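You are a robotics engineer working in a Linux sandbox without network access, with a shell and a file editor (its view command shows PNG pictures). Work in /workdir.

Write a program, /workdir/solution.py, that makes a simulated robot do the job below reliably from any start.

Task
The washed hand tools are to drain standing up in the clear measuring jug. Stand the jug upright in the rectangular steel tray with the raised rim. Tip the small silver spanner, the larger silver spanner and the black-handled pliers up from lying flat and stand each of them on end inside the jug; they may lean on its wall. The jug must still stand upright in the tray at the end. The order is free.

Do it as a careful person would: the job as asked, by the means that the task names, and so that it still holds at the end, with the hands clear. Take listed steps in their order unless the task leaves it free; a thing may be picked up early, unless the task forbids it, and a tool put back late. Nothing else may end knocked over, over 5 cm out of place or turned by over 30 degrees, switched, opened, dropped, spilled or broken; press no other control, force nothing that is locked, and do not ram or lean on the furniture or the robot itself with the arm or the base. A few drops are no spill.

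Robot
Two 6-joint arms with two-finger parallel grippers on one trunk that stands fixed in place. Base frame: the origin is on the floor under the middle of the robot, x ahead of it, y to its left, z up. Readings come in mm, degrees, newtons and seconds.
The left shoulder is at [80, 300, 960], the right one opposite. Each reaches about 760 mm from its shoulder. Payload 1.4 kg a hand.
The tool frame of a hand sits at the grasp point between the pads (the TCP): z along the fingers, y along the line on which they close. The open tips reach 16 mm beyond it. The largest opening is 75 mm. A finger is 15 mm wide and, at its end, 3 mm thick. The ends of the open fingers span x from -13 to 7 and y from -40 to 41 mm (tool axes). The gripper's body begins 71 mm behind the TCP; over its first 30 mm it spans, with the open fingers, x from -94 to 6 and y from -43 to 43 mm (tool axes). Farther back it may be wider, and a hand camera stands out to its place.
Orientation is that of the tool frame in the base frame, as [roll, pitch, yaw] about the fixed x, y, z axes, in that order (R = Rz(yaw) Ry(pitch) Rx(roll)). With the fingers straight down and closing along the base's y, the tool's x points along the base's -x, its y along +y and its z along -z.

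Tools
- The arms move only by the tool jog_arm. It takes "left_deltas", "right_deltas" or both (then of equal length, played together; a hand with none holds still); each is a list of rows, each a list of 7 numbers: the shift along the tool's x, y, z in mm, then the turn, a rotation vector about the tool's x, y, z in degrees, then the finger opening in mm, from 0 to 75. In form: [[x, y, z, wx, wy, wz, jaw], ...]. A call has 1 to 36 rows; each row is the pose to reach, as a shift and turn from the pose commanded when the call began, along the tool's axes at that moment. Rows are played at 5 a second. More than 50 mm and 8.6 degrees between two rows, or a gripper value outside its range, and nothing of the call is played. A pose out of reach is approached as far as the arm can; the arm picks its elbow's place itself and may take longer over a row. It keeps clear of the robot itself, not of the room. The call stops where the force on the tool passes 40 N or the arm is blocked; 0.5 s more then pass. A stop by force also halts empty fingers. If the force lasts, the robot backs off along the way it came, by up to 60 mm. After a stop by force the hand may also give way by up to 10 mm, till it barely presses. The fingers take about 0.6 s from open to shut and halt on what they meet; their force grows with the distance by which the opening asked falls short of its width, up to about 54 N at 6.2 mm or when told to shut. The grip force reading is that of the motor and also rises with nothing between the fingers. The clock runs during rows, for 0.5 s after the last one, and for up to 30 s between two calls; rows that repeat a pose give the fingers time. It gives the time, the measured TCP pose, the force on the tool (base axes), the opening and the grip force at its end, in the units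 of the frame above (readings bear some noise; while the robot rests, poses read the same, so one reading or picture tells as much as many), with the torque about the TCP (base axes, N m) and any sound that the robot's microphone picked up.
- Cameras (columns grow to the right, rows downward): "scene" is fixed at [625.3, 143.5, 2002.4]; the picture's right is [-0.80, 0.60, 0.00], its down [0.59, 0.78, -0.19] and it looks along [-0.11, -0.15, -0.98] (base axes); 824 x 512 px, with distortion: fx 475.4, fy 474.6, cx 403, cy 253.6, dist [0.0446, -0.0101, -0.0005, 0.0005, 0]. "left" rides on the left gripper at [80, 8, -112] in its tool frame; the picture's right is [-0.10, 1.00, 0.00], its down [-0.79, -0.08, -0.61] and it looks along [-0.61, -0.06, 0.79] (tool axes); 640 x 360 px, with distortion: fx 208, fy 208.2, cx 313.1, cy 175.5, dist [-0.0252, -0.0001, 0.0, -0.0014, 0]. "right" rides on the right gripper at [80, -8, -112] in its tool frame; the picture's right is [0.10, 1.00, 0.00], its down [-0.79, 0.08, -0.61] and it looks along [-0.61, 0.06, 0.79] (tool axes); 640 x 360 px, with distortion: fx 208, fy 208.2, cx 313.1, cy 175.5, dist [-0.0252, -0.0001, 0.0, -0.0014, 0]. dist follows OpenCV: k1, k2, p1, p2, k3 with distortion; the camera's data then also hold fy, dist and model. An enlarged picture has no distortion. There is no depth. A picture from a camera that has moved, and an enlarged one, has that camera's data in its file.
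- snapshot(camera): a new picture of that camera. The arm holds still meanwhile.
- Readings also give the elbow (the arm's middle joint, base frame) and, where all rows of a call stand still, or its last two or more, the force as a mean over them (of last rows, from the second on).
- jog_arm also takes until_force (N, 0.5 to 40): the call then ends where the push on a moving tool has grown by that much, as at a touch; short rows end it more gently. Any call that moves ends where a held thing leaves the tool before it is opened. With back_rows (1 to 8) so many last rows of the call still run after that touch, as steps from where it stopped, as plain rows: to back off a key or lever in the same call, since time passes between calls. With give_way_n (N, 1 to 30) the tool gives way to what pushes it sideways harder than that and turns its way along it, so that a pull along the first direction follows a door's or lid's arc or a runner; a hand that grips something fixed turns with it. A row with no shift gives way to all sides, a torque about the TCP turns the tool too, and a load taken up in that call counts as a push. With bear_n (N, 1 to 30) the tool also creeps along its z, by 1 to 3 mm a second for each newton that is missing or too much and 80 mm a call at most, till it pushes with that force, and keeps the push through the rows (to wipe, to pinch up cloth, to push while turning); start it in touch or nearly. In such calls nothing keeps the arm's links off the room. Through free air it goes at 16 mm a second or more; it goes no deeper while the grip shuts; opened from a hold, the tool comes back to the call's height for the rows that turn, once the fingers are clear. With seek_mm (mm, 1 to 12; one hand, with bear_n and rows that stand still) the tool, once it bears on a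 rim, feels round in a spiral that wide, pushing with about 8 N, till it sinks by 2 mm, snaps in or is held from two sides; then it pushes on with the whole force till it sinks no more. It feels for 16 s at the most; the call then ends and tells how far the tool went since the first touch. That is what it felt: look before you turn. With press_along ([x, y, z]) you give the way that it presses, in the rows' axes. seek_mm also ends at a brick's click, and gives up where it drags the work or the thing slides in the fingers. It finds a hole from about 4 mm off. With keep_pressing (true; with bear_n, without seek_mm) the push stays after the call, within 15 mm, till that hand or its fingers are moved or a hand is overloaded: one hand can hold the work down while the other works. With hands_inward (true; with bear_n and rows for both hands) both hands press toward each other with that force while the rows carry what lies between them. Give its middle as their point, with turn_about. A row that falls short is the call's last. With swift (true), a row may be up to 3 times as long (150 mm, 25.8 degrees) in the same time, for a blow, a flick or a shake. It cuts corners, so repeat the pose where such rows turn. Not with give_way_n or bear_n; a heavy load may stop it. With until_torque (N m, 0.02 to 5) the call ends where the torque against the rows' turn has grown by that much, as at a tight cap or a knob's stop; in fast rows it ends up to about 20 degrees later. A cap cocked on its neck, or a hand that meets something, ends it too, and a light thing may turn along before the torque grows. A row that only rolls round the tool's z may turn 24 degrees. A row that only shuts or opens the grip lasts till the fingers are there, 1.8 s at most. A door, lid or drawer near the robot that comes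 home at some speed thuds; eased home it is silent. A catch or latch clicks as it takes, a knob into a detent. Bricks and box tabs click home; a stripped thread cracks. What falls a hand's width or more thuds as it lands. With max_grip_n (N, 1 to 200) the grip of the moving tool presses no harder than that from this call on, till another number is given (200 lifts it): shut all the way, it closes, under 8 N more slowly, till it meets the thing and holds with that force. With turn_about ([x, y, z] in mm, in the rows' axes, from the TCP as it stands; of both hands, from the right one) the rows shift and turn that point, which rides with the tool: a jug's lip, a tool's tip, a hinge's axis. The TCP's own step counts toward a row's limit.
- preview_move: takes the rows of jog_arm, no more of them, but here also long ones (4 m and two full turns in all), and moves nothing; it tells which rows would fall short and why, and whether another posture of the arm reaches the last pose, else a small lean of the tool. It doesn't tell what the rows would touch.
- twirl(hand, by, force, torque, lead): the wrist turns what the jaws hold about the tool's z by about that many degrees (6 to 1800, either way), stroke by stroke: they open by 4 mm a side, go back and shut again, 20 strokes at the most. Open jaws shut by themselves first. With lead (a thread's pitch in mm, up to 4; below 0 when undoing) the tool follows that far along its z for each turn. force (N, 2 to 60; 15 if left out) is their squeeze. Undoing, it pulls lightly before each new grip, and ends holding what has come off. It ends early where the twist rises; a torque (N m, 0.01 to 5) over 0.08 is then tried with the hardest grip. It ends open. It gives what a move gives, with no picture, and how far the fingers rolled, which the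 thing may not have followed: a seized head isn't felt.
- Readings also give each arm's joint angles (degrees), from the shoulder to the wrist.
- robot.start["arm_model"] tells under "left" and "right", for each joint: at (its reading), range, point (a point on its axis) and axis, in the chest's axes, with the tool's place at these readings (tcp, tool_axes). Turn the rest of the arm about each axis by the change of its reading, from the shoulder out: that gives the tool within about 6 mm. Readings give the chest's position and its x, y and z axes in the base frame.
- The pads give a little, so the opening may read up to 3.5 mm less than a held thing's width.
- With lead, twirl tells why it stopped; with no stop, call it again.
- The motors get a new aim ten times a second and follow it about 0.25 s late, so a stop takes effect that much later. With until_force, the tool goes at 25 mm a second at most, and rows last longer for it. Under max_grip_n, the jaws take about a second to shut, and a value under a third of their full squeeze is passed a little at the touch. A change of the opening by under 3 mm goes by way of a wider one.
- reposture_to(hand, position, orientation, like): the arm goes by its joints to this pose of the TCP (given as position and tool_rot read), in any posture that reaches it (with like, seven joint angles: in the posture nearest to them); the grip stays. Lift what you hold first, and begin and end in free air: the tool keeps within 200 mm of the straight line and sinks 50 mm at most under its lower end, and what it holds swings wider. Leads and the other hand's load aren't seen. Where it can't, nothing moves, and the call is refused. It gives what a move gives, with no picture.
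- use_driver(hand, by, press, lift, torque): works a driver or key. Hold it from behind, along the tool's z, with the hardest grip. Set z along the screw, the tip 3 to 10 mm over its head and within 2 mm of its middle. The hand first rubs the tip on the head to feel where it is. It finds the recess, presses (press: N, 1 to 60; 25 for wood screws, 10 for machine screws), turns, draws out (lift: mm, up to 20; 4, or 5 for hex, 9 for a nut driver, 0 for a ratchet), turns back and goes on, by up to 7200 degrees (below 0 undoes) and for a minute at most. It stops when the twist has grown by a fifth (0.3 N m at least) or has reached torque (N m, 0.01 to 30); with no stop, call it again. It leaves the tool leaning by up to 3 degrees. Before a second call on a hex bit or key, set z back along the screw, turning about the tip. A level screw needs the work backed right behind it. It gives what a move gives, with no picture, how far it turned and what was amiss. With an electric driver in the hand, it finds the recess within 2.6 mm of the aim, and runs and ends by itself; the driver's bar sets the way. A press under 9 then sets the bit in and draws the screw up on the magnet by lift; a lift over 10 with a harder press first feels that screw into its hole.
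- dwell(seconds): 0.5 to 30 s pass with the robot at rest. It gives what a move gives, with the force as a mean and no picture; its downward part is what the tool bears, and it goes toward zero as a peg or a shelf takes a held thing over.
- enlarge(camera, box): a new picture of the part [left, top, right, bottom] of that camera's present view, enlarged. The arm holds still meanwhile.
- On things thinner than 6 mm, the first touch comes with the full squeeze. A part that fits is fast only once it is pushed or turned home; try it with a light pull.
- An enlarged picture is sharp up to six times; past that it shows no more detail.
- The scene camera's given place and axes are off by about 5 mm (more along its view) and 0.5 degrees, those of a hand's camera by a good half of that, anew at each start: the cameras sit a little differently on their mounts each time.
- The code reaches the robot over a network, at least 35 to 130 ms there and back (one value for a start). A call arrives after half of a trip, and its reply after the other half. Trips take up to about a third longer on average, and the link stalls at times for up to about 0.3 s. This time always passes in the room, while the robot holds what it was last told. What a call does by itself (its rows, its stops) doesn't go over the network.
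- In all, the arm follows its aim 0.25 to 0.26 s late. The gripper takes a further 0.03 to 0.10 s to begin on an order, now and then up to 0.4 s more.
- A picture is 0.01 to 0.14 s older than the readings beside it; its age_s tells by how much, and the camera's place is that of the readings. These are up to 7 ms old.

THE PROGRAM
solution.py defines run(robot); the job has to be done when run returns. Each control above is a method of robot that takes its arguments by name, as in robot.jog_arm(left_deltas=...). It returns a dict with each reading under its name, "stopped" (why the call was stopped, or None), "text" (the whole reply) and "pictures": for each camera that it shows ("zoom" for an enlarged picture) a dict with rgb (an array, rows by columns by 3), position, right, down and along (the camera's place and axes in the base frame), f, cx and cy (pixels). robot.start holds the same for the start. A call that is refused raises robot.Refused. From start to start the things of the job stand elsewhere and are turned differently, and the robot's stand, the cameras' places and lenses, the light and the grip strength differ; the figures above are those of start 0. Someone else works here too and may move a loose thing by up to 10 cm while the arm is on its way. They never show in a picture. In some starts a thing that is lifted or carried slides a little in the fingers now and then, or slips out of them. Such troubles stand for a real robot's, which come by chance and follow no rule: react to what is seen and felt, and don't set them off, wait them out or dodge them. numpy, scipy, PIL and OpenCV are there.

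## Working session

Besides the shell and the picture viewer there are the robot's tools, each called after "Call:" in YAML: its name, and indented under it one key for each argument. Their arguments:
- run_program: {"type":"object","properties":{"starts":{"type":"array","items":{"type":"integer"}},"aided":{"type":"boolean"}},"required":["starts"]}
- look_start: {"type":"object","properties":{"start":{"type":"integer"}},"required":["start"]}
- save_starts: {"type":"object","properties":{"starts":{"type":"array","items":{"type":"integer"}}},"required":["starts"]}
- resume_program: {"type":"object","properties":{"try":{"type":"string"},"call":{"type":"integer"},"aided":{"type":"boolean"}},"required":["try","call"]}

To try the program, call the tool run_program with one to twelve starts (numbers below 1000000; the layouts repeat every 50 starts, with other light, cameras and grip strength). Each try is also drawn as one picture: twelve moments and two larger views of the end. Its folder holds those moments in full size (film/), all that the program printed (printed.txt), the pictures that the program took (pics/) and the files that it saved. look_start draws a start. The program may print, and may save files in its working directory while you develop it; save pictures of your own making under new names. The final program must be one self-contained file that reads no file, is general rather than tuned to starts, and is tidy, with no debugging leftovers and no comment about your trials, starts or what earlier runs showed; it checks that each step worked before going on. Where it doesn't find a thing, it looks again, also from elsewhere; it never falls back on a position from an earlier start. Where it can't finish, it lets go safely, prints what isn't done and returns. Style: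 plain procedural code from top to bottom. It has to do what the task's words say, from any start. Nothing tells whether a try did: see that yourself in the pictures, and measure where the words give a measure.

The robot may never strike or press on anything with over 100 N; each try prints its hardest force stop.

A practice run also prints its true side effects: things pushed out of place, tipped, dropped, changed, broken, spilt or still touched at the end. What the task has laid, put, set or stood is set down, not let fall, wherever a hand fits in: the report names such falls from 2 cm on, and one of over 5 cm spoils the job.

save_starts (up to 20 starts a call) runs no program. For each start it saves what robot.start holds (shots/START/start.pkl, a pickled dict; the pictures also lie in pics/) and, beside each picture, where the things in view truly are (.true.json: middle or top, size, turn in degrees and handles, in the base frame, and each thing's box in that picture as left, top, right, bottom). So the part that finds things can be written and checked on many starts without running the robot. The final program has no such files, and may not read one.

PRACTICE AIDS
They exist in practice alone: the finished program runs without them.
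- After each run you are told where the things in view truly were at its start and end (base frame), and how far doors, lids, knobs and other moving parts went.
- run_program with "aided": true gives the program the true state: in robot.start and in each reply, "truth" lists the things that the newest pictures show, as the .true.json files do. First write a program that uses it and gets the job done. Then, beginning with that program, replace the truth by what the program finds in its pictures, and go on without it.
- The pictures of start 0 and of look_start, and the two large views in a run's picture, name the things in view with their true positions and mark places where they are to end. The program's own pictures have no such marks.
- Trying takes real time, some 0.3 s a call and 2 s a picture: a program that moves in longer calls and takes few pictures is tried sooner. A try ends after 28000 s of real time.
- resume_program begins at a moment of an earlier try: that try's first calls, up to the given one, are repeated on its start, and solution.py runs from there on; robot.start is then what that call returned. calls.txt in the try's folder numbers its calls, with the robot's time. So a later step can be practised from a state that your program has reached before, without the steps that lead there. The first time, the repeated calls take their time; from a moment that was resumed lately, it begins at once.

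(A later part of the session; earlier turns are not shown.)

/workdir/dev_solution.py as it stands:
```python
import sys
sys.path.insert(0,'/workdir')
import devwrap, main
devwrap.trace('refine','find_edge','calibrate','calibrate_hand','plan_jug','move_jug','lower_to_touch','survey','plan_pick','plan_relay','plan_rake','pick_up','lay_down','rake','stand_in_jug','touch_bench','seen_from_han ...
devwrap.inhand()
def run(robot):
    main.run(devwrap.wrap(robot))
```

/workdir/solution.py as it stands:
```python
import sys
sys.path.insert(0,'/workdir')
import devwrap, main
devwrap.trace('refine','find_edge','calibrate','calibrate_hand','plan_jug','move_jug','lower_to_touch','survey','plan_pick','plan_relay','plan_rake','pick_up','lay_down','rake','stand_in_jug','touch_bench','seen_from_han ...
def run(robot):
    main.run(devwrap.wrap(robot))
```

```bash
cd /workdir && cat src/p5*.py src/p6*.py
```

```text
# ---------------------------------------------------------------- looking at the bench

LEAST_FIT = {"tray": 0.6, "jug": 0.4, "large spanner": 0.52, "small spanner": 0.52, "pliers": 0.5}


def zoom(robot, world, point, width):
    """An enlarged scene picture round a point, about so many mm wide."""
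    scene = world["scene"]
    size = np.array(scene["rgb"].shape[1::-1], float)
    half = size / 2 * min(1, width * scene["f"] / ((point - scene["position"]) @ scene["along"]) / size[0])
    middle = np.clip(project(scene, point), half, size - half)
    return robot.enlarge(camera="scene", box=[int(v) for v in (*(middle - half), *(middle + half))])["pictures"]["zoom"]


def zoom_on(robot, world, name, place):
    height = JUG_HEIGHT / 2 if name == "jug" else 0
    return zoom(robot, world, on_bench(place)[0] + height * UP, {"tray": 480, "jug": 400}.get(name, 330))


def hand_picture(robot, arm):
    """A new picture of the hand's camera, with the camera given in the tool frame."""
    hand = arm["hand"]
    picture = robot.snapshot(camera=hand)["pictures"][hand]
    return hand_view(picture, hand, read_joints(arm), grip_width(arm))


def viewpoint(world, arm, target, roll):
    """A pose above the height of the jug from which the hand's camera looks at the target."""
    heading = azimuth(target - arm_base(arm["hand"]))
    for distance in (190, 230, 270, 320, 380):
        for pitch in range(165, 110, -5):
            R = rot_z(heading - 0.2 * roll) @ rot_y(pitch) @ rot_z(roll)
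            pose = target - R @ [25, 0, distance], R
            if slack(arm, pose) > 4 and open_space(world, apply(pose, hand_points(75)), BENCH + JUG_HEIGHT, TOOLS) > 25:
                return pose
    return None


def views_of(robot, world, arm, targets):
    """Hand camera pictures of these (point, roll) pairs."""
    views = []
    for target, roll in targets:
        pose = viewpoint(world, arm, target, roll)
        if pose is not None and travel(robot, world, arm, pose, floor=BENCH + JUG_HEIGHT, opening=75):
            views.append(hand_picture(robot, arm))
    park(robot, world, arm)
    return views


def least_fit(world, name):
    """The fit at which a thing counts as found; tools standing in the jug hide some of its edges."""
    return LEAST_FIT[name] - (0.035 * len(world["standing"]) if name == "jug" else 0)


def overlaps(world, name, place, flipped):
    """Whether a tool at this place would only be another view of a thing that is already known."""
    if name not in TOOLS:
        return False
    things, points = world["things"], apply(on_bench(place), shape_of(name, flipped)[0][::8])
    if "jug" in things and np.linalg.norm(points[:, :2] - things["jug"]["place"][:2], axis=1).min() < JUG_BASE - 12:
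        return True
    others = [other for other in TOOLS if other != name and other in things]
    return np.mean([clearance(world, point[None], others) < 3 for point in points]) > 0.5


def best_find(world, name, pictures, closer_look, fields):
    """The thing where the pictures suggest it and a closer look bears it out, or None."""
    faces = (False, True) if name in TOOLS else (False,)
    guesses = [(score, place, flipped) for flipped in faces for score, place in search(pictures, name, flipped, 4, fields)]
    guesses = sorted((g for g in guesses if not overlaps(world, name, *g[1:])), key=lambda g: -g[0])
    best = None
    for score, place, flipped in guesses[:5]:
        if score > 0.5 * least_fit(world, name) and (best is None or score > best["fit"] - 0.2):
            fit, place = refine(closer_look(place), name, place, flipped)
            if fit > (best["fit"] if best else least_fit(world, name)):
                best = {"place": place, "flipped": flipped, "fit": fit}
    return best


def find_edge(world, tiles):
    """The bench's front edge: the last long line across the view in front of all the things."""
    front = min(apply(on_bench(thing["place"]), OUTLINES[name][0][OUTLINES[name][0][:, 2] < 20])[:, 0].min()
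                for name, thing in world["things"].items())
    field = plan_field(tiles, BENCH).real
    middle = len(field) // 2
    lines = -np.median(field[middle - 200:middle + 200].reshape(8, 50, -1).mean(1), axis=0)
    xs = AREA[0, 0] + CELL * np.arange(len(lines))
    lines[xs > front + 12] = 0
    peaks = (lines > max(0.2, 0.5 * lines.max())) & (lines >= np.roll(lines, 1)) & (lines >= np.roll(lines, -1))
    return float(xs[peaks].max()) if peaks.any() else front


def missing(world):
    return [name for name in LEAST_FIT if name not in world["things"] and name not in world["standing"]]


def survey(robot, world, names=tuple(LEAST_FIT)):
    """Brings the places of the things up to date from the scene camera; drops those not seen."""
    things, tiles, fields = world["things"], [], {}
    for name, thing in [item for item in things.items() if item[0] in names]:
        picture = zoom_on(robot, world, name, thing["place"])
        fit, place = refine(picture, name, thing["place"], thing["flipped"], (5, 5, 4), 300)
        unmoved = np.abs(place - thing["place"]).max() < 2
        if fit > (0.75 if unmoved else 1) * max(least_fit(world, name), thing["fit"] - 0.1 if name in TOOLS else 0):
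            thing["place"] = place
        else:
            del things[name]
    for name in [name for name in missing(world) if name in names]:
        tiles = tiles or [zoom(robot, world, np.array([560, y, BENCH]), 820) for y in (-400, -130, 130, 400)]
        found = best_find(world, name, tiles, lambda place: zoom_on(robot, world, name, place), fields)
        if found:
            things[name] = found
    if tiles and things and not world["edge seen"]:
        world["edge"], world["edge seen"] = find_edge(world, tiles), True


def look_around(robot, world, arms):
    """Looks through the hands' cameras for the things that the scene camera does not show."""
    for hand, arm in arms.items():
        if missing(world):
            spots = [(110, 440), (240, 380), (110, 260), (240, 190), (90, 40), (230, 10)]
            targets = [(np.array([world["edge"] + x, SIDE[hand] * y, BENCH]), 0) for x, y in spots]
            pictures = [moved_picture(view, true_pose(arm, view["q"])) for view in views_of(robot, world, arm, targets)]
            for name in missing(world):
                finds = [best_find(world, name, [picture], lambda place: picture, {}) for picture in pictures]
                if any(finds):
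                    world["things"][name] = max(filter(None, finds), key=lambda found: found["fit"])


def calibrate_hand(robot, world, arm):
    """Calibrates a hand on the tray and the tools, with other views again where the fit is poor."""
    side = SIDE[arm["hand"]]
    for rolls in ((-80, 0, 80), (-50, 30, 100), (-100, -25, 55)):
        if "tray" not in world["things"]:
            break
        before = {name: thing["place"] for name, thing in world["things"].items() if name != "jug"}
        targets = [(on_bench(before["tray"])[0], roll) for roll in rolls]
        spanners = [on_bench(before[name])[0] for name in TOOLS[:2] if name in before]
        targets += [(point, roll) for point, roll in zip(spanners, (95, -95)) if point[1] * side > 0]
        views = views_of(robot, world, arm, targets)
        survey(robot, world)
        still = {name: thing for name, thing in world["things"].items()
                 if name in before and np.linalg.norm(thing["place"][:2] - before[name][:2]) < 4}
        if "tray" in still and len(views) >= 2 and calibrate(arm, views, still)[1] > 0.3:
            return True
    return False


def doubted_before(thing):
    """Notes a doubt about a thing's place; True where an earlier doubt has proved groundless."""
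    thing["doubts"] = thing.get("doubts", 0) + 1
    return thing["doubts"] > 1


def still_there(robot, world, arm, name):
    """Whether the scene camera, looking past the arm, shows the jug or the tray where it was."""
    thing, pose = world["things"][name], hand_pose(arm)
    wrist = apply(pose, -TCP) + arc(0, 0, 55, 0)
    elbow = np.array(arm["reply"][arm["hand"] + "_elbow"]) + arc(0, 0, 55, 0)
    bodies = [apply(pose, body) for body in (*gripper_bodies(arm["jaw"]), MOTORS, CAMERA)] + [np.vstack([wrist, elbow])]
    picture = zoom_on(robot, world, name, thing["place"])
    picture.update({"hidden": covered(picture, bodies), "least seen": 0.3})
    fit, place = refine(picture, name, thing["place"], reach=(1, 1, 1))
    return fit > 0.6 * least_fit(world, name) or doubted_before(thing)


def seen_from_hand(robot, arm, name, thing):
    """The fit and the pose of a lying tool as the hand's camera sees it, at whatever height."""
    picture, shape = moved_picture(hand_picture(robot, arm), hand_pose(arm)), shape_of(name, thing["flipped"])

    def pose(x):
        return shifted(on_bench(thing["place"] + x[:3]), x[3] * UP)

    x, fit = best_fit(lambda x, spread: match(picture, shape, pose(x), spread), (5, 5, 1.5, 6), (4, 2, 1), 600)
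    return fit, pose(x)


def change_in_jug(before, after, place):
    """The area of the jug, in square mm, that looks different in two pictures of the same view."""
    inside = covered(before, [apply(on_bench(place), np.vstack([arc(0, 0, JUG_BASE, 0), arc(0, 0, JUG_RIM, JUG_HEIGHT)]))])
    changed = np.abs(cv2.GaussianBlur(log_grey(after) - log_grey(before), (0, 0), 2)) > 0.15
    return (changed & inside).sum() * (np.linalg.norm(on_bench(place)[0] - before["position"]) / before["f"]) ** 2


# ---------------------------------------------------------------- the jug

JUG_LIFT, PINCH_OPENING = 40.0, 50.0


def grasp_turn(heading, tilt, roll):
    """Fingers down, tool x toward the heading; then tilted toward the heading and rolled about it."""
    return rot_z(heading) @ rot_x(roll) @ rot_y(-tilt) @ rot_x(180)


def jug_in_tray(world):
    things = world["things"]
    if "jug" not in things or "tray" not in things:
        return False
    middle = apply(inverse(on_bench(things["tray"]["place"])), on_bench(things["jug"]["place"])[0])
    return bool((np.abs(middle[:2]) < TRAY_HALF - JUG_BASE - 12).all())


def reach_to_spare(arm, pose):
    """The slack of the joints from a little under this pose to a little over it."""
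    return min(slack(arm, shifted(pose, height * UP)) for height in (-15, 20))


def pinch_pose(angle, way, tilt):
    """The hand in the jug's frame: a finger on each side of the wall, the tips 21 mm under the rim."""
    taper = np.degrees(np.arctan2(JUG_RIM - JUG_BASE, JUG_HEIGHT))
    R = grasp_turn(90 * way, -tilt, way * taper)
    ahead = (21 * np.tan(np.radians(tilt)) - 11.5 * np.cos(np.radians(tilt))) / 2
    corner = np.array([JUG_RIM - 3, -way * ahead, JUG_HEIGHT - 21])
    return chain((np.zeros(3), rot_z(angle)), (corner - R @ [6.5, 0, 16], R))


def pinches(world, arm):
    """The ways to pinch the jug's wall, as (merit, pinch); steep fingers are the better ones."""
    jug = on_bench(world["things"]["jug"]["place"])
    found = []
    for angle in (*range(40, 131, 10), *range(-40, -131, -10)):
        for way in (1, -1):
            for tilt in (34, 44, 54, 61, 67, 72):
                pinch = pinch_pose(angle, way, tilt)
                pose = chain(jug, pinch)
                spare = min(10, reach_to_spare(arm, pose))
                if spare > 2:
                    spare = min(spare, clearance(world, apply(pose, PALM), all_but()) - 5,
                                clearance(world, apply(pose, CAMERA), all_but()) - 14,
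                                clearance(world, apply(pose, hand_points(PINCH_OPENING)), TOOLS))
                if spare > 2:
                    found.append((spare - 0.25 * max(tilt - 44, 0) - 0.1 * max(abs(abs(angle) - 85) - 25, 0), pinch))
    return found


def settings(world, arm, pinch, yaw):
    """The places in the tray for the jug held so, as (merit, place): central, the handle out of the way."""
    tray = on_bench(world["things"]["tray"]["place"])
    away = azimuth(tray[0] - arm_base("left"))
    toward_arm = tray[1].T @ unit(arm_base(arm["hand"]) - tray[0])
    found = []
    for shift in (0, 20, 40):
        middle = apply(tray, np.clip(shift * toward_arm, [-35, -12, 0], [35, 12, 0]))
        for twist in range(-130, 131, 10):
            place = np.r_[middle[:2], yaw + twist]
            spare = reach_to_spare(arm, chain(on_bench(place), pinch))
            if spare > 2:
                handle = max(abs(wrap(place[2] - away)) - 70, 0)
                found.append((min(spare, 10) - 0.06 * handle - 0.02 * abs(twist) - 0.12 * shift, place))
    return found


def carry_poses(start, goal, pinch):
    lifted = [shifted(on_bench(place), JUG_LIFT * UP) for place in (start, goal)]
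    count = int(max(np.linalg.norm((goal - start)[:2]) / 18, abs(goal[2] - start[2]) / 5)) + 1
    return [chain(pose, pinch) for pose in [lifted[0], *poses_between(*lifted, count)]]


def plan_jug(world, arm):
    """The best pinch and place in the tray, or None."""
    start = world["things"]["jug"]["place"]
    plans = [(merit + more, pinch, goal) for merit, pinch in pinches(world, arm)
             for more, goal in settings(world, arm, pinch, start[2])]
    for _, pinch, goal in sorted(plans, key=lambda plan: -plan[0]):
        if all(within_reach(arm, pose, 7) for pose in carry_poses(start, goal, pinch)):
            return pinch, goal
    return None


def carry_jug(robot, world, arm, pinch, goal):
    """Sets the pinched jug down in the tray or else back in its place; gives what went wrong, or None."""
    jug, trouble = world["things"]["jug"], None
    grasped = hand_pose(arm)[0][2]
    move_by(robot, arm, JUG_LIFT * UP, 10)
    if holding(arm):
        move_by(robot, arm, (grasped + JUG_LIFT - hand_pose(arm)[0][2]) * UP, 10)
    lead = aimed_pose(arm)[0][2] - BENCH - pinch[0][2] - JUG_LIFT
    way = [shifted(pose, lead * UP) for pose in carry_poses(jug["place"], goal, pinch)]
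    arrived = holding(arm) and follow(robot, arm, way[1:])
    if holding(arm) and not (arrived and still_there(robot, world, arm, "tray")):
        trouble = "the tray is no longer where it was seen" if arrived else "the jug met something"
        passed = np.argmin([np.linalg.norm(pose[0] - aimed_pose(arm)[0]) for pose in way])
        follow(robot, arm, way[passed::-1])
    if holding(arm):
        move_by(robot, arm, (grasped + 14 - hand_pose(arm)[0][2]) * UP, 6)
        lower_to_touch(robot, arm, grasped - 15, 5)
    if not holding(arm):
        return "the jug slipped out of the fingers"
    jug["place"] = jug["place"] if trouble else goal
    return trouble


def move_jug(robot, world, arm, pinch, goal):
    """Takes the jug by its wall into the tray; gives what went wrong, or None."""
    grasp = chain(on_bench(world["things"]["jug"]["place"]), pinch)
    if not travel(robot, world, arm, shifted(grasp, 65 * UP), BENCH + JUG_HEIGHT, opening=PINCH_OPENING):
        return "the hand did not get to the jug"
    if not still_there(robot, world, arm, "jug"):
        return "the jug is no longer where it was seen"
    if move(robot, arm, grasp, 12) and lag(arm)[2] < 13:
        set_jaws(robot, arm, 0)
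    trouble = carry_jug(robot, world, arm, pinch, goal) if holding(arm) else "the fingers missed the jug's wall"
    set_jaws(robot, arm, 30)
    move_by(robot, arm, 65 * UP, 12)
    return trouble
```

```bash
cd /workdir && cat src/p7*.py
```

```text
# ---------------------------------------------------------------- planning for the tools

ENDS = {"small spanner": [(-70.5, 0), (71, 0)], "large spanner": [(-87, 0), (87, 0)], "pliers": [(-90, 12), (87, 0)]}
# Places to grip a tool: x, y, the direction toward the end that is to go down, and a merit.
END_GRIPS = {"small spanner": [(-45, 0, 0, 0), (41, 0, 180, 0), (-61, 0, 0, -3), (60, 0, 180, -4)],
             "large spanner": [(-55, 0, 0, 0), (49, 0, 180, 0)],
             "pliers": [(-62, 38.2, -4, 0), (-62, -18, -4, 0)]}
OTHER_GRIPS = {"small spanner": [(x, 0, 0, -abs(x) / 25) for x in (-45, -22, 0, 22, 41)],
               "large spanner": [(x, 0, 0, -abs(x) / 25) for x in (-55, -28, 0, 25, 49)],
               "pliers": [(-40, 32.8, -20, 0), (-40, -17.7, 4, 0), (-70, 38.7, 0, -2), (-70, -17.1, -9, -2), (40, 0, 0, -2)]}
GRIP_SECTION = {"small spanner": (11, 4), "large spanner": (15, 5), "pliers": (10, 13)}
BALANCE = {"small spanner": 2, "large spanner": 2, "pliers": 10}
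SECTOR = {"small spanner": 60, "large spanner": -60, "pliers": 10}
OPENING, HOVER = 38.0, 45.0


def fingertips(opening):
    return np.array([[x, side * (opening / 2 + d), 16] for x in (-5, 6.5) for side in (1, -1) for d in (0, 3)])


def make_grip(name, flipped, site, tilt, roll):
    """The hand's pose in the tool's frame, the lower fingertip on the bench, and the tool's foot and top."""
    mirror = -1 if flipped else 1
    width, height = GRIP_SECTION[name]
    R = grasp_turn(mirror * site[2], tilt, roll)
    position = np.array([site[0], mirror * site[1], height / 2]) - R @ [0, 0, 14]
    slide = unit(UP - R[:, 1] * R[2, 1])
    position -= slide * apply((position, R), fingertips(width))[:, 2].min() / slide[2]
    top, foot = (np.array([x, mirror * y, height / 2]) for x, y in ENDS[name][::1 if abs(site[2]) < 90 else -1])
    merit = site[3] - 0.1 * abs(tilt - 22) - 0.2 * abs(roll)
    return {"pose": (position, R), "foot": foot, "top": top, "tilt": tilt, "roll": roll, "merit": merit}


def grip_choices(name, flipped, to_stand):
    """All grips on a tool: near an end to stand it up, or anywhere to lay it down elsewhere."""
    rolls = (0, 10, -10, 20, -20) if name == "pliers" else (0,)
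    if to_stand:
        sites, tilts = END_GRIPS[name], (0, 8, 16, 24) if name == "pliers" else (12, 18, 24, 30)
    else:
        sites = [(x, y, toward + back, merit) for x, y, toward, merit in OTHER_GRIPS[name] for back in (0, 180)]
        tilts = (-45, -38, -30, -20, -10, 0, 10, 20)
    grips = [make_grip(name, flipped, site, tilt, roll) for site in sites for tilt in tilts for roll in rolls]
    return [grip for grip in grips if apply(grip["pose"], np.vstack([PALM, CAMERA]))[:, 2].min() > 14]


def room_at_bench(world, arm, name, pose, opening):
    """What the joints and the hand have to spare with the fingertips on the bench; not above 0 if they don't fit."""
    spare = min(8, *(slack(arm, shifted(pose, height * UP)) - 1 for height in (-18, 10)))
    if spare <= 0:
        return spare
    points = apply(pose, hand_points(opening))
    return min(spare, clearance(world, points, all_but(name)) - 3, clearance(world, points, ["jug"]) - 15,
               apply(pose, fingertips(opening))[:, 0].min() - world["edge"] + 2)


def ranked_grips(world, arm, name, place, choices):
    """The grips that the hand can take on a tool at this place, as (merit, grip), best first."""
    found = []
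    for grip in choices:
        spare = room_at_bench(world, arm, name, chain(on_bench(place), grip["pose"]), OPENING)
        if spare > 0:
            found.append((spare + grip["merit"], grip))
    return sorted(found, key=lambda item: -item[0])


def standing_pose(world, grip, heading, lean, ahead, height):
    """The pose of a tool over the jug's floor, its foot so far ahead of the middle, leaning forward."""
    up = unit(grip["top"] - grip["foot"])
    R = rot_z(heading) @ rot_y(lean) @ np.array([-UP, np.cross(up, -UP), up])
    foot = on_bench(world["things"]["jug"]["place"])[0] + rot_z(heading) @ [ahead, 0, TRAY_FLOOR + JUG_FLOOR + height]
    return foot - R @ grip["foot"], R


def way_in(world, arm, name, grip, heading, lean, ahead):
    """The tool's poses from above the jug down to its floor, as upright as the arm allows; or None."""
    points, hand = tool_points(name, world["things"][name]), apply(grip["pose"], hand_points(20))
    poses = []
    for height in range(0, 196, 15):
        while True:
            pose = standing_pose(world, grip, heading, lean, ahead * (1 - height / 195), height)
            room = clearance(world, apply(pose, points), ["jug"])
            if slack(arm, chain(pose, grip["pose"])) > 1.5 and (room > min(height / 4, 18) or lean <= 0):
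                break
            lean -= 3
            if lean < -40:
                return None
        if min(room, clearance(world, apply(pose, hand), ["jug"])) < min(3 + height / 6, 14):
            return None
        poses.append(pose)
    return poses[::-1]


def plan_standing(world, arm, name, grip, snags=()):
    """The tool's poses on its way in and the pose in which it will lean on a free part of the wall; or None."""
    points, hand = tool_points(name, world["things"][name]), apply(grip["pose"], hand_points(32))
    fingers = len(hand) - len(PALM) - len(MOTORS) - len(CAMERA)
    others = [other for other in TOOLS if other != name]
    outward = azimuth(on_bench(world["things"]["jug"]["place"])[0] - arm_base(arm["hand"]))
    options = []
    for aside in range(-75, 76, 15):
        for ahead in (18, 8, -4, -16):
            poses = {lean: standing_pose(world, grip, outward + aside, lean, ahead, 0) for lean in range(8, 36, 2)}
            resting = next((lean for lean in poses if clearance(world, apply(poses[lean], points), ["jug"]) < 6), 34)
            for lean in range(8, resting, 2):
                spare = min(8, reach_to_spare(arm, chain(poses[lean], grip["pose"])) - 2)
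                if spare <= 0:
                    continue
                tool, held = apply(poses[lean], points), apply(poses[lean], hand)
                spare = min(spare, clearance(world, held[:fingers], ["jug"]) - 4,
                            clearance(world, held[fingers:], ["jug", "tray"]) - 10)
                if spare > 0:
                    apart = min(15, clearance(world, np.vstack([tool, held, apply(poses[resting], points)]), others))
                    merit = spare + 0.6 * apart - 0.05 * abs(aside - SECTOR[name]) - 0.2 * resting - 0.5 * (resting - lean)
                    for snag in snags:
                        merit += 0.3 * min(60, np.linalg.norm(tool - apply(snag, points), axis=1)[[0, -1]].sum())
                    options.append((merit, outward + aside, lean, ahead, poses[resting]))
    for _, heading, lean, ahead, at_rest in sorted(options, key=lambda option: -option[0])[:25]:
        way = way_in(world, arm, name, grip, heading, lean, ahead)
        if way:
            return way, at_rest
    return None


def best_end_grip(world, arm, name, place, choices):
    """The best of these grips for taking the tool from this place to the jug, as (merit, grip)."""
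    for merit, grip in ranked_grips(world, arm, name, place, choices):
        if "fits jug" not in grip:
            grip["fits jug"] = plan_standing(world, arm, name, grip) is not None
        if grip["fits jug"]:
            return merit, grip
    return -np.inf, None


def plan_pick(world, arm, name):
    thing = world["things"][name]
    return best_end_grip(world, arm, name, thing["place"], grip_choices(name, thing["flipped"], True))[1]


def lies_free(world, name, place, margin):
    points = apply(on_bench(place), tool_points(name, world["things"][name]))
    return points[:, 0].min() > world["edge"] + 8 and clearance(world, points, all_but(name)) > margin


def plan_relay(world, arm, name):
    """A grip, and a place nearby to lay the tool so that it can then be gripped for the jug; or None."""
    thing = world["things"][name]
    grips = ranked_grips(world, arm, name, thing["place"], grip_choices(name, thing["flipped"], False))
    choices = [grip for grip in grip_choices(name, thing["flipped"], True) if abs(grip["roll"]) < 15]
    places = [np.array([x, y, yaw]) for x in world["edge"] + np.arange(40, 200, 25)
              for y in SIDE[arm["hand"]] * np.arange(130, 480, 55) for yaw in range(0, 360, 15)]
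    places.sort(key=lambda p: np.linalg.norm(p[:2] - thing["place"][:2]) + abs(wrap(p[2] - thing["place"][2])))
    for least, margin in ((4.5, 20), (1, 12), (-4, 8)):
        for place in places if grips else []:
            if lies_free(world, name, place, margin) and best_end_grip(world, arm, name, place, choices)[0] > least:
                for _, grip in grips[:12]:
                    if room_at_bench(world, arm, name, chain(on_bench(place), grip["pose"]), OPENING) > 2:
                        return grip, place
    return None


def rake_hands(name, outward):
    """The ways to rake, as (opening, place along the tool, lean, turn of the hand): on two fingertips, then on one."""
    for opening, along in ((75, 0), (55, 0), (55, 14), (55, -14)):
        for lean in (20, 28, 35, 41, 46):
            yield opening, along, lean, grasp_turn(0, -lean, 0)
    for along in (14, -40) if name == "pliers" else (0, 15, -15, 30, -30, 50, -50, 68, -68):
        for lean in (20, 28, 35, 42, 48):
            for swing, tilt in ((90, 0), (-90, 0), (120, -15), (-120, -15)):
                yield 0, along, lean, rot_z(outward) @ rot_y(-lean) @ grasp_turn(swing, tilt, 0)


def rake_start(world, name, frame, opening, lean, R, gap):
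    """The hand's pose with its tips on the bench just behind the tool's nearest part, on the frame's x axis."""
    thing = world["things"][name]
    points = apply(inverse(frame), apply(on_bench(thing["place"]), tool_points(name, thing)))
    across = points[np.abs(points[:, 1]) < opening / 2 + 12, 0]
    behind = across.min() if opening else across[across > across.max() - 26].min()
    tips = fingertips(opening) @ R.T
    overhang = 0.7 * GRIP_SECTION[name][1] * np.tan(np.radians(lean))
    return chain(frame, (np.array([behind - overhang - gap - tips[:, 0].max(), -tips[:, 1].mean(), -tips[:, 2].min()]), R))


def dragged(place, frame, distance, lever):
    """Where a tool comes to lie when drawn along the frame's x axis; drawn off its middle, it trails round."""
    swing = np.degrees(np.arctan(np.sinh(distance * lever / (50 ** 2 + lever ** 2))))
    middle = rot_z(swing) @ (on_bench(place)[0] - frame[0]) + apply(frame, [distance, 0, 0])
    return np.r_[middle[:2], place[2] + swing]


def plan_rake(world, arm, name, longest):
    """A stroke that draws a far tool nearer: first pose, shift, opening and the tool's new place; or None."""
    thing = world["things"][name]
    place, choices = thing["place"], grip_choices(name, thing["flipped"], True)
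    inward = azimuth(arm_base(arm["hand"]) - on_bench(place)[0])
    side = np.sign(wrap(inward - place[2]))
    for gap in (13, 7):
        for opening, along, lean, R in rake_hands(name, inward + 180 - place[2] - 90 * side):
            frame = chain(on_bench(place), (np.array([along, 0, 0]), rot_z(90 * side)))
            start, strokes = rake_start(world, name, frame, opening, lean, R, gap), []
            for distance in range(10, longest + 1, 10) if room_at_bench(world, arm, name, start, opening) > 1 else []:
                end = dragged(place, frame, distance, 0 if opening else side * (along - BALANCE[name]))
                shift = (distance + gap) * frame[1][:, 0]
                if (abs(end[2] - place[2]) > 45 or not lies_free(world, name, end, 3 if distance < 30 else 8)
                        or room_at_bench(world, arm, name, shifted(start, shift), opening) <= 0):
                    break
                merit = max(best_end_grip(world, arm, name, end, choices)[0] - 0.01 * distance, 0.02 * distance - 20)
                strokes.append((merit, (start, shift, opening, end)))
            if len(strokes) > 2:
                return max(strokes[2:], key=lambda stroke: stroke[0])[1]
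    return None
```

```bash
cd /workdir && cat src/p8*.py src/p9*.py
```

```text
# ---------------------------------------------------------------- handling the tools

def hover_over(robot, world, arm, name, pose, opening):
    """Hovers over a pose at a tool and looks; gives the pose as the hand's camera corrects it, or None."""
    thing = world["things"][name]
    if not travel(robot, world, arm, shifted(pose, HOVER * UP), opening=opening):
        return None
    fit, seen = seen_from_hand(robot, arm, name, thing)
    if fit > 0.42:
        return chain(seen, chain(inverse(on_bench(thing["place"])), pose))
    return pose if doubted_before(thing) else None


def touch_bench(robot, arm, pose):
    """Brings the fingertips down onto the bench at this pose and presses lightly."""
    if not move(robot, arm, shifted(pose, 16 * UP), 8):
        return False
    move_by(robot, arm, -lag(arm) * [1, 1, 0])
    return lower_to_touch(robot, arm, pose[0][2] - 22, 11)


def pick_up(robot, world, arm, name, grip):
    """Takes a tool off the bench, and notes the bench's height as felt; gives what went wrong, or None."""
    planned = chain(on_bench(world["things"][name]["place"]), grip["pose"])
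    pose = hover_over(robot, world, arm, name, planned, OPENING)
    if pose is None:
        return f"the {name} is no longer where it was seen"
    if touch_bench(robot, arm, pose):
        for opening in (26, 18) if grip["roll"] else ():
            move(robot, arm, shifted(aimed_pose(arm), -abs(grip["roll"]) / 10 * UP), opening=opening)
        set_jaws(robot, arm, 0)
    if not holding(arm):
        move(robot, arm, shifted(pose, HOVER * UP), 10, OPENING)
        return f"the fingers missed the {name}"
    arm["shift"] = arm["shift"] + (planned[0][2] - hand_pose(arm)[0][2]) * UP
    move_by(robot, arm, 55 * UP, 8)
    return None if holding(arm) else f"the {name} slipped out of the fingers"


def load_of(world, name, grip):
    return name, apply(inverse(grip["pose"]), tool_points(name, world["things"][name]))


def lay_down(robot, world, arm, name, grip, place):
    """Lays the held tool on the bench; gives what went wrong, or None."""
    pose = chain(on_bench(place), grip["pose"])
    if not travel(robot, world, arm, shifted(pose, 40 * UP), load=load_of(world, name, grip)):
        return f"the {name} did not get to its place"
    touch_bench(robot, arm, pose)
    if not holding(arm):
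        return f"the {name} slipped out of the fingers"
    world["things"][name]["place"] = place
    move_by(robot, arm, 6 * UP)
    set_jaws(robot, arm, 30)
    move(robot, arm, shifted(pose, HOVER * UP), 10)
    return None


def rake(robot, world, arm, name, start, shift, opening, end):
    """Draws a tool toward the robot; gives what went wrong, or None."""
    start = hover_over(robot, world, arm, name, start, opening)
    if start is None:
        return f"the {name} is no longer where it was seen"
    touched = touch_bench(robot, arm, start)
    if touched and move_by(robot, arm, (lag(arm)[2] - 6) * UP) and move_by(robot, arm, shift, 8):
        move_by(robot, arm, -lag(arm) * [1, 1, 0], 8)
        world["things"][name]["place"] = end
    move_by(robot, arm, HOVER * UP + lag(arm) - 8 * unit(shift), 10)
    return None if touched else f"the fingers did not get behind the {name}"


def lower_into_jug(robot, arm, path):
    """Lowers the held tool along a path till it touches; gives how far above the path's end it stopped."""
    if all(follow(robot, arm, [pose], 8) and lag(arm)[2] < 13 for pose in path[1:-1]):
        move(robot, arm, shifted(path[-1], 10 * UP - lag(arm) * [1, 1, 0]), 6)
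        lower_to_touch(robot, arm, path[-1][0][2] - 30, 7)
    return hand_pose(arm)[0][2] - path[-1][0][2]


def stand_in_jug(robot, world, arm, name, grip):
    """Stands the held tool on the jug's floor and lets go, or else lays it back; gives what went wrong, or None."""
    thing, load, snags = world["things"][name], load_of(world, name, grip), []
    for _ in range(6):
        plan = jug_in_tray(world) and plan_standing(world, arm, name, grip, snags)
        if not plan or not holding(arm):
            break
        poses, at_rest = plan
        path = [chain(pose, grip["pose"]) for pose in poses]
        thing["pose"] = chain(inverse(on_bench(world["things"]["jug"]["place"])), at_rest)
        if not travel(robot, world, arm, path[0], load=load):
            continue
        if not still_there(robot, world, arm, "jug"):
            park(robot, world, arm, load)
            survey(robot, world, ["tray", "jug"])
            continue
        short = lower_into_jug(robot, arm, path)
        if holding(arm) and short < 16 + 7 * len(snags):
            set_jaws(robot, arm, grip_width(arm) + 14)
            move_by(robot, arm, -28 * aimed_pose(arm)[1][:, 2], 6)
            move_by(robot, arm, 80 * UP, 12)
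            return None
        snags.append(poses[-1])
        follow(robot, arm, [pose for pose in path[::-1] if pose[0][2] > hand_pose(arm)[0][2]] or path[:1], 10)
    if not holding(arm):
        return f"the {name} slipped out of the fingers"
    return lay_down(robot, world, arm, name, grip, thing["place"]) or f"the {name} found no room in the jug"


def put_in_jug(robot, world, arm, name, grip):
    """Takes a tool from the bench to the jug and sees that it is there; gives what went wrong, or None."""
    thing, jug = world["things"][name], world["things"]["jug"]["place"]
    before = zoom_on(robot, world, "jug", jug)
    trouble = pick_up(robot, world, arm, name, grip)
    if trouble:
        return trouble
    trouble = stand_in_jug(robot, world, arm, name, grip)
    let_go(robot, arm)
    park(robot, world, arm)
    if trouble:
        survey(robot, world)
    if not trouble or name not in world["things"]:
        if change_in_jug(before, zoom_on(robot, world, "jug", jug), jug) < 100:
            return trouble or f"the {name} is not seen in the jug"
        world["things"].pop(name, None)
        world["standing"][name] = thing
    return trouble


# ---------------------------------------------------------------- the job

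MOST_STEPS = 30


def nearer_first(arms, thing):
    return sorted(arms.values(), key=lambda arm: -SIDE[arm["hand"]] * thing["place"][1])


def jug_step(robot, world, arms):
    """Takes the jug to the tray; gives whether an arm could try, and what went wrong."""
    if "jug" in world["things"] and "tray" in world["things"]:
        for arm in nearer_first(arms, world["things"]["jug"]):
            plan = plan_jug(world, arm)
            if plan:
                return True, move_jug(robot, world, arm, *plan)
    return False, "the jug or the tray is not seen or is out of reach"


def tool_step(robot, world, arms):
    """Stands a tool in the jug or moves it to a better place for that; gives what jug_step gives."""
    lying = [name for name in TOOLS if name in world["things"]]
    for crowded in (False, True):
        for rank in range(len(arms)):
            for name in lying:
                arm = nearer_first(arms, world["things"][name])[rank]
                ignored = set(lying) - {name} if crowded else ()
                view = {**world, "things": {key: thing for key, thing in world["things"].items() if key not in ignored}}
                if grip := plan_pick(view, arm, name):
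                    return True, put_in_jug(robot, world, arm, name, grip)
                if relay := plan_relay(view, arm, name):
                    return True, pick_up(robot, world, arm, name, relay[0]) or lay_down(robot, world, arm, name, *relay)
                if stroke := plan_rake(view, arm, name, 50 if crowded else 190):
                    return True, rake(robot, world, arm, name, *stroke)
    return False, "the remaining tools are not seen or are out of reach"


def not_done(world):
    open_points = [] if jug_in_tray(world) else ["the jug does not stand in the tray"]
    return open_points + [f"the {name} does not stand in the jug" for name in TOOLS if name not in world["standing"]]


def do_job(robot, world, arms):
    first_parking(robot, arms)
    survey(robot, world)
    look_around(robot, world, arms)
    for arm in arms.values():
        if not calibrate_hand(robot, world, arm):
            print(f"The {arm['hand']} hand's place is known only roughly.")
    idle = 0
    for _ in range(MOST_STEPS):
        if not not_done(world) or idle > 1:
            return
        tried, trouble = (tool_step if jug_in_tray(world) else jug_step)(robot, world, arms)
        idle = 0 if tried else idle + 1
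        if trouble:
            print(f"Looking again: {trouble}.")
        for arm in arms.values():
            let_go(robot, arm)
            park(robot, world, arm)
        survey(robot, world)
        if not tried or not jug_in_tray(world):
            look_around(robot, world, arms)


def run(robot):
    world = {"scene": robot.start["pictures"]["scene"], "things": {}, "standing": {}, "edge": 370.0, "edge seen": False}
    arms = {hand: new_arm(hand) for hand in ("right", "left")}
    try:
        do_job(robot, world, arms)
    except robot.Refused as refusal:
        print(f"A move was refused: {refusal}")
        for arm in arms.values():
            let_go(robot, arm)
    for point in not_done(world):
        print(f"Not done: {point}.")
    if not not_done(world):
        print("The jug stands in the tray with all three tools in it.")
```

```bash
cd /workdir; cat hi.py lg.py; cat /tmp/z.py; nproc; free -g | head -2; ls runs | tail -5; ls runs/015_start9; ls runs/015_start9/pics | head -60 | tr '\n' ' '
```

```text
import sys,re
# hi.py run : high level trace
for run in sys.argv[1:]:
    print('==',run); n=0; last=''
    for l in open(f'runs/{run}/log.txt').read().split('\n'):
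        m=re.match(r'  #(\d+)',l)
        if m:
            n=int(m.group(1))
            if 'enlarge' in l: last=l
            if 'stopped' in l: print(n,l[l.index('stopped'):][:90])
            continue
        k=l.split('(')[0].split(' ')[0]
        if k in('refine','survey','lower_to_touch','touch_bench','calibrate_hand','plan_jug','look_around','find_edge','','best_find','carry_jug'): continue
        if l.split('->')[-1].strip().startswith('None') and k not in('put_in_jug','rake','lay_down','move_jug'): continue
        l=re.sub(r'\[\d+\.\ds\]','',l); l=re.sub(r'\[ +','[',l); l=re.sub(' +',' ',l).replace(' spanner','').replace('left ','').replace('flipped:False,','').replace('flipped:True,','F,')
        if k in('put_in_jug','rake','lay_down','move_jug','stand_in_jug','pick_up','lower_into_jug','change_in_jug'): l=k+' ->'+l.split('->')[1]
        if k=='seen_from_hand': l=re.sub(r',fit:.*?\}','',l).replace('seen_from_hand','hover')
        print(n,l[:130])
    print(' '.join(w for w in last.split()[3:] if not w.startswith('tray')))
import sys,re
# lg.py run from_pattern_index to : compact log view
L=open(f'runs/{sys.argv[1]}/log.txt').read().split('\n'); a,b=int(sys.argv[2]),int(sys.argv[3]); n=0; only=sys.argv[4].split(',') if len(sys.argv)>4 else []
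for i,l in enumerate(L):
    m=re.match(r'  #(\d+)',l)
    if m: n=int(m.group(1))
    if not a<=n<=b: continue
    if 'enlarge' in l or 'snapshot' in l:
        keep=[w for w in l.split()[3:] if any(w.startswith(o) for o in only)]
        if 'snapshot' in l or (keep and 'enlarge' not in L[i-2]): print(f'#{n}',l.split()[2],*keep)
        continue
    if l.startswith('refine') and 'snapshot' not in L[i-1] and ' r n' not in L[i-2] and ' l n' not in L[i-2]: continue
    if 'reposture' in l or l.startswith('survey'): continue
    l=re.sub(r' F\[.*?\]','',l); l=re.sub(r'\[0\.\ds\]','',l); l=re.sub(r'\[ +','[',l); l=re.sub(' +',' ',l)
    print(l[:170])
import re,sys
for run in sys.argv[1:]:
    L=open(f'runs/{run}/log.txt').read().split('\n'); seen=None
    for i,l in enumerate(L):
        if l.startswith('seen_from_hand'): seen=l
        if l.startswith('touch_bench'):
            pose=re.findall(r'[-\d.]+',l.split('([')[1].split(']')[0]); j=i
            while ' at [' not in L[j]: j-=1
            at=re.findall(r'[-\d.]+',L[j].split(' at [')[1].split(']')[0])
            s=seen and re.findall(r'[-\d.]+',seen.split('->')[1].split(']')[0])
            nxt=next(x.split('(')[0] for x in L[i+1:] if x.split('(')[0] in('rake','pick_up','lay_down'))
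            print(run,nxt,'seen z',s and float(s[3])-900,'fit',s and s[0],'contact-pose',[round(float(a)-float(b),1) for a,b in zip(at,pose)],l.split('->')[1][:6]); seen=None
2
               total        used        free      shared  buff/cache   available
Mem:               3           0           3           0           0           3
013_start16
014_start16
015_start14
015_start19
015_start9
calls.txt
film
film.png
log.txt
pics
printed.txt
solution.py
000_left.json 000_left.png 000_right.json 000_right.png 000_scene.json 000_scene.png 006_zoom.json 006_zoom.png 007_zoom.json 007_zoom.png 008_zoom.json 008_zoom.png 009_zoom.json 009_zoom.png 010_zoom.json 010_zoom.png 011_zoom.json 011_zoom.png 012_zoom.json 012_zoom.png 013_zoom.json 013_zoom.png 014_zoom.json 014_zoom.png 015_zoom.json 015_zoom.png 016_zoom.json 016_zoom.png 017_zoom.json 017_zoom.png 021_right.json 021_right.png 024_right.json 024_right.png 026_right.json 026_right.png 030_zoom.json 030_zoom.png 031_zoom.json 031_zoom.png 032_zoom.json 032_zoom.png 033_zoom.json 033_zoom.png 034_zoom.json 034_zoom.png 037_left.json 037_left.png 040_left.json 040_left.png 043_left.json 043_left.png 045_left.json 045_left.png 050_left.json 050_left.png 054_zoom.json 054_zoom.png 055_zoom.json 055_zoom.png 
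```

```bash
cd /workdir && cat dev.py t_cal.py t_stress.py
```

```text
import pickle,cv2,numpy as np,sys
sys.path.insert(0,'/workdir')
from kin import *
np.set_printoptions(precision=1,suppress=True,linewidth=200)
def plane_view(pic,o,ex,ey,xr,yr,s,grid=10,gain=1.0):
    xs=np.arange(xr[0],xr[1],1/s); ys=np.arange(yr[1],yr[0],-1/s)
    P=np.asarray(o,float)+xs[None,:,None]*np.asarray(ex)+ys[:,None,None]*np.asarray(ey)
    uv=project(pic,P).astype(np.float32)
    im=cv2.remap(pic['rgb'],uv[...,0],uv[...,1],cv2.INTER_CUBIC)
    im=np.clip(im*float(gain),0,255).astype(np.uint8)[...,::-1].copy()
    if grid:
        ov=im.copy()
        for x in range(int(np.ceil(xr[0]/grid))*grid,int(xr[1]),grid):
            u=int((x-xr[0])*s); cv2.line(ov,(u,0),(u,im.shape[0]),(0,255,255) if x==0 else (255,128,0),1)
        for y in range(int(np.ceil(yr[0]/grid))*grid,int(yr[1]),grid):
            v=int((yr[1]-y)*s); cv2.line(ov,(0,v),(im.shape[1],v),(0,255,255) if y==0 else (255,128,0),1)
        im=cv2.addWeighted(im,.65,ov,.35,0)
        for x in range(int(np.ceil(xr[0]/grid/2))*grid*2,int(xr[1]),grid*2): cv2.putText(im,str(x),(int((x-xr[0])*s)+2,12),0,.4,(0,255,0),1)
        for y in range(int(np.ceil(yr[0]/grid/2))*grid*2,int(yr[1]),grid*2): cv2.putText(im,str(y),(2,int((yr[1]-y)*s)-2),0,.4,(0,255,0),1)
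    return im
def top(pic,c,yaw,xr,yr,s,**k):
    R=Rz(yaw); return plane_view(pic,c,R[:,0],R[:,1],xr,yr,s,**k)
def tile(ims,n):
    h=max(i.shape[0] for i in ims); w=max(i.shape[1] for i in ims)
    ims=[np.pad(i,((0,h-i.shape[0]),(0,w-i.shape[1]),(0,0))) for i in ims]
    while len(ims)%n: ims.append(np.zeros_like(ims[0]))
    return np.vstack([np.hstack(ims[i:i+n]) for i in range(0,len(ims),n)])
import json
def load(f):
    j=json.load(open(f[:-4]+'.json')); p={k:(np.array(v) if isinstance(v,list) else v) for k,v in j.items()}
    p['rgb']=cv2.imread(f)[...,::-1].copy(); return p
from t_find import *
for f in sorted(glob.glob('runs/009_*/data.pkl')):
    d=pickle.load(open(f,'rb')); th={}
    for k,n in N.items():
        tp=true_place(d['truth'],k); s,p=refine(d[k],n,tp,reach=(8,8,1),draws=400); th[n]={'place':p,'flipped':False}
    for h in SIDE:
        V=[hand_view(v['pic'],h,np.delete(v['q'],2),75) for v in d['views'] if v['hand']==h]
        arms=[]
        for sub in ([range(len(V)),[0,1,2,10,11],[3,4,5,12,13],[6,7,8,14,15]] if h=='left' else [range(len(V)),[0,1,2],[3,4,5],[6,7,8]]):
            a=new_arm(h); t=time.time(); fit=calibrate(a,[V[i] for i in sub],th); arms.append(a)
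            e=np.array([np.r_[true_pose(a,v['q'])[0]-true_pose(arms[0],v['q'])[0],turn_vector(true_pose(a,v['q'])[1]@true_pose(arms[0],v['q'])[1].T)] for v in V])
            print(f[9:16],h,a['offsets'],a['shift'],np.round(fit,2).tolist(),'vs all',abs(e).max(0),round(time.time()-t))
        a=arms[0]; E=[]
        P=[(shape_of(n),on_bench(t['place'])) for n,t in th.items() if n not in('jug','pliers')]
        sh=(np.vstack([apply(p,s[0]) for s,p in P]),np.vstack([s[1]@p[1].T for s,p in P]),np.concatenate([s[2] for s,p in P]))
        for v in V:
            p,R=true_pose(a,v['q'])
            x,s=best_fit(lambda x,sp:match(v,sh,inverse((p+x[:3],turn(x[3:])@R)),sp),(2,2,2,.4,.4,.4),(2.5,1),pull=.003); E.append(x)
        print('   per-view residual rms',np.sqrt(np.mean(np.square(E),0)),'max',np.abs(E).max(0))
from t_jug import *
import copy
def solve(w,verbose=False):
    a=new_arm('left'); o=[]; 
    for it in range(14):
        waiting=[n for n in TOOLS if n in w['things']]
        if not waiting: return True,o
        for n in waiting:
            g=plan_pick(w,a,n)
            if g: P=plan_standing(w,a,n,g)[1]; w['standing'][n]=w['things'].pop(n); w['standing'][n]['pose']=chain(inverse(on_bench(w['things']['jug']['place'])),P); o.append(n[0]+(f"b{g['roll']}" if g['roll'] else '')); break
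            r=plan_relay(w,a,n)
            if r: o.append(f"{n[0]}:relay(a{r[0]['tilt']}b{r[0]['roll']} {np.linalg.norm(r[1][:2]-w['things'][n]['place'][:2]):.0f})"); w['things'][n]['place']=r[1]; break
            r=plan_rake(w,a,n,190)
            if r: o.append(f"{n[0]}:rake{r[2]}({np.linalg.norm(r[3][:2]-w['things'][n]['place'][:2]):.0f})"); w['things'][n]['place']=r[3]; break
        else: return False,o+['FAIL',{n:w['things'][n]['place'].round().astype(int).tolist() for n in waiting},w['edge'],w['things']['tray']['place'].round().tolist()]
    return False,o
def case(k):
    rng=np.random.default_rng(k); w=layout(k%20)
    for n in TOOLS: w['things'][n]['flipped']=bool(rng.integers(2)) and n!='pliers'
    if k>=20:
        n=TOOLS[rng.integers(3)]; p0=w['things'][n]['place']
        while True:
            ang=rng.uniform(0,6.283); p=p0+np.r_[rng.uniform(30,100)*np.array([np.cos(ang),np.sin(ang)]),rng.uniform(-70,70)]
            pts=apply(on_bench(p),tool_points(n,w['things'][n]))
            if lies_free(w,n,p,3) and pts[:,0].max()<w['edge']+340 and tray_distance(pts,w['things']['tray']['place']).min()>3: break
        w['things'][n]['place']=p
    w['things']['jug']['place']=plan_jug(w,new_arm('right'))[1]
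    return w
if __name__=='__main__':
    for k in range(int(sys.argv[1]),int(sys.argv[2])):
        t=time.time(); ok,o=solve(case(k))
        if k<20 or not ok or len(o)>6: print(k,ok,*o,f'{time.time()-t:.0f}s',flush=True)
```

```bash
cd /workdir && cp dev_solution.py solution.py && grep -n "CAL\|^refine" runs/015_start9/log.txt | head -24; cat runs/015_start9/pics/037_left.json; cat t_find.py | head -40; ls runs/015_start9/pics/ | grep true | head
```

```text
10:refine(pic tray [640. 14. 111.] False) -> (0.92,[641.2 14.1 110.7]) [0.0s]
13:refine(pic jug [ 528. -326. 294.] False) -> (0.68,[ 528.6 -324.8 291.6]) [0.0s]
16:refine(pic large spanner [616. 342. 270.] False) -> (0.82,[617.9 340.4 270.6]) [0.0s]
18:refine(pic large spanner [616. 342. 270.] True) -> (0.75,[617.9 340.4 270.7]) [0.0s]
21:refine(pic small spanner [562. 316. 90.] False) -> (0.73,[562.1 314.3 91.5]) [0.0s]
23:refine(pic small spanner [562. 316. 90.] True) -> (0.67,[561.3 315.5 91.4]) [0.0s]
25:refine(pic small spanner [402. -80. 84.] False) -> (0.59,[402.5 -78.5 85. ]) [0.0s]
28:refine(pic pliers [674. 298. 276.] False) -> (0.73,[673.3 298.2 275. ]) [0.0s]
43:refine(pic tray [641.2 14.1 110.7] False (5,5,4) 300) -> (0.91,[641.2 14.1 110.7]) [0.1s]
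45:refine(pic jug [ 528.6 -324.8 291.6] False (5,5,4) 300) -> (0.68,[ 528.9 -324.7 291.3]) [0.1s]
47:refine(pic large spanner [617.9 340.4 270.6] False (5,5,4) 300) -> (0.82,[617.9 340.5 270.7]) [0.1s]
49:refine(pic small spanner [562.1 314.3 91.5] False (5,5,4) 300) -> (0.73,[562.1 314.3 91.5]) [0.1s]
51:refine(pic pliers [673.3 298.2 275. ] False (5,5,4) 300) -> (0.72,[673.2 298.2 275.1]) [0.1s]
53:CAL right [-0.1 -0.2 -0.  -3.2  0.2  0.8] [-24.3  -9.2  -1.9] (0.52,0.79)
69:refine(pic tray [641.2 14.1 110.7] False (5,5,4) 300) -> (0.91,[641.3 14.1 110.6]) [0.1s]
71:refine(pic jug [ 528.9 -324.7 291.3] False (5,5,4) 300) -> (0.67,[ 528.8 -324.6 291.3]) [0.1s]
73:refine(pic large spanner [617.9 340.5 270.7] False (5,5,4) 300) -> (0.82,[617.9 340.5 270.6]) [0.1s]
75:refine(pic small spanner [562.1 314.3 91.5] False (5,5,4) 300) -> (0.72,[562.2 314.3 91.5]) [0.1s]
77:refine(pic pliers [673.2 298.2 275.1] False (5,5,4) 300) -> (0.72,[673.3 298.1 275.1]) [0.1s]
79:CAL left [ 0.4 -0.7 -0.   3.2  2.2 -6.2] [ -2.4 -17.9   7.6] (0.46,0.53)
84:refine(pic jug [ 528.8 -324.6 291.3]) -> (0.67,[ 528.7 -324.9 291.6]) [0.0s]
92:refine(pic tray [641.3 14.1 110.6]) -> (0.89,[641.3 14.2 110.7]) [0.0s]
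113:refine(pic tray [641.3 14.1 110.6] False (5,5,4) 300) -> (0.91,[641.3 14.2 110.7]) [0.1s]
115:refine(pic jug [631.  7.3 321.3] False (5,5,4) 300) -> (0.17,[637.7 -0.5 326.6]) [0.1s]
{"position": [400.6, 6.4, 1205.8], "right": [-0.723, 0.4023, -0.5617], "down": [-0.0435, 0.7848, 0.6182], "along": [0.6895, 0.4714, -0.5499], "f": 208.0, "cx": 313.1, "cy": 175.5, "fy": 208.2, "dist": [-0.0252, -0.0001, 0.0, -0.0014, 0], "model": "radial", "age_s": 0.042}import sys,glob,pickle,time,numpy as np
from main import *
np.set_printoptions(precision=1,suppress=True,linewidth=200)
N={'small':'small spanner','large':'large spanner','pliers':'pliers','tray':'tray','jug':'jug'}
def true_place(T,k):
    if k=='jug': return np.r_[np.array(T['jug']['centre'][:2])-14.6*rot_z(T['jug']['yaw'])[:2,0],T['jug']['yaw']]
    p=np.r_[T[k]['centre'][:2],T[k]['yaw']]
    if k=='pliers': p[:2]+=(rot_z(p[2])@[1.5,-19.4,0])[:2]
    return p
if __name__=='__main__':
  for f in sorted(sum([glob.glob(a) for a in sys.argv[1:]],[])):
    d=pickle.load(open(f,'rb')); fields={}; t=time.time(); o=[]
    for k,n in N.items():
        if k not in d['truth']: continue
        c=search(d['tiles'],n,fields=fields); tp=true_place(d['truth'],k)
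        good=[i for i,(s,p) in enumerate(c) if np.hypot(*(p-tp)[:2])<28 and (abs(wrap(p[2]-tp[2]))<12 or k=='tray')]
        bad=max([s for s,p in c if np.hypot(*(p-tp)[:2])>28]+[0])
        if not good: o.append(f'{k} MISS {c[0]} {tp}'); continue
        s,p=refine(d[k],n,c[good[0]][1]); e=p-tp; e[2]=wrap(2*e[2])/2
        o.append(f'{k[:2]} #{good[0]} {c[good[0]][0]:.2f}/{bad:.2f} {s:.2f} {e}'.replace('  ',' '))
    print(f.split('/')[1][4:],' | '.join(o),round(time.time()-t,1))
```

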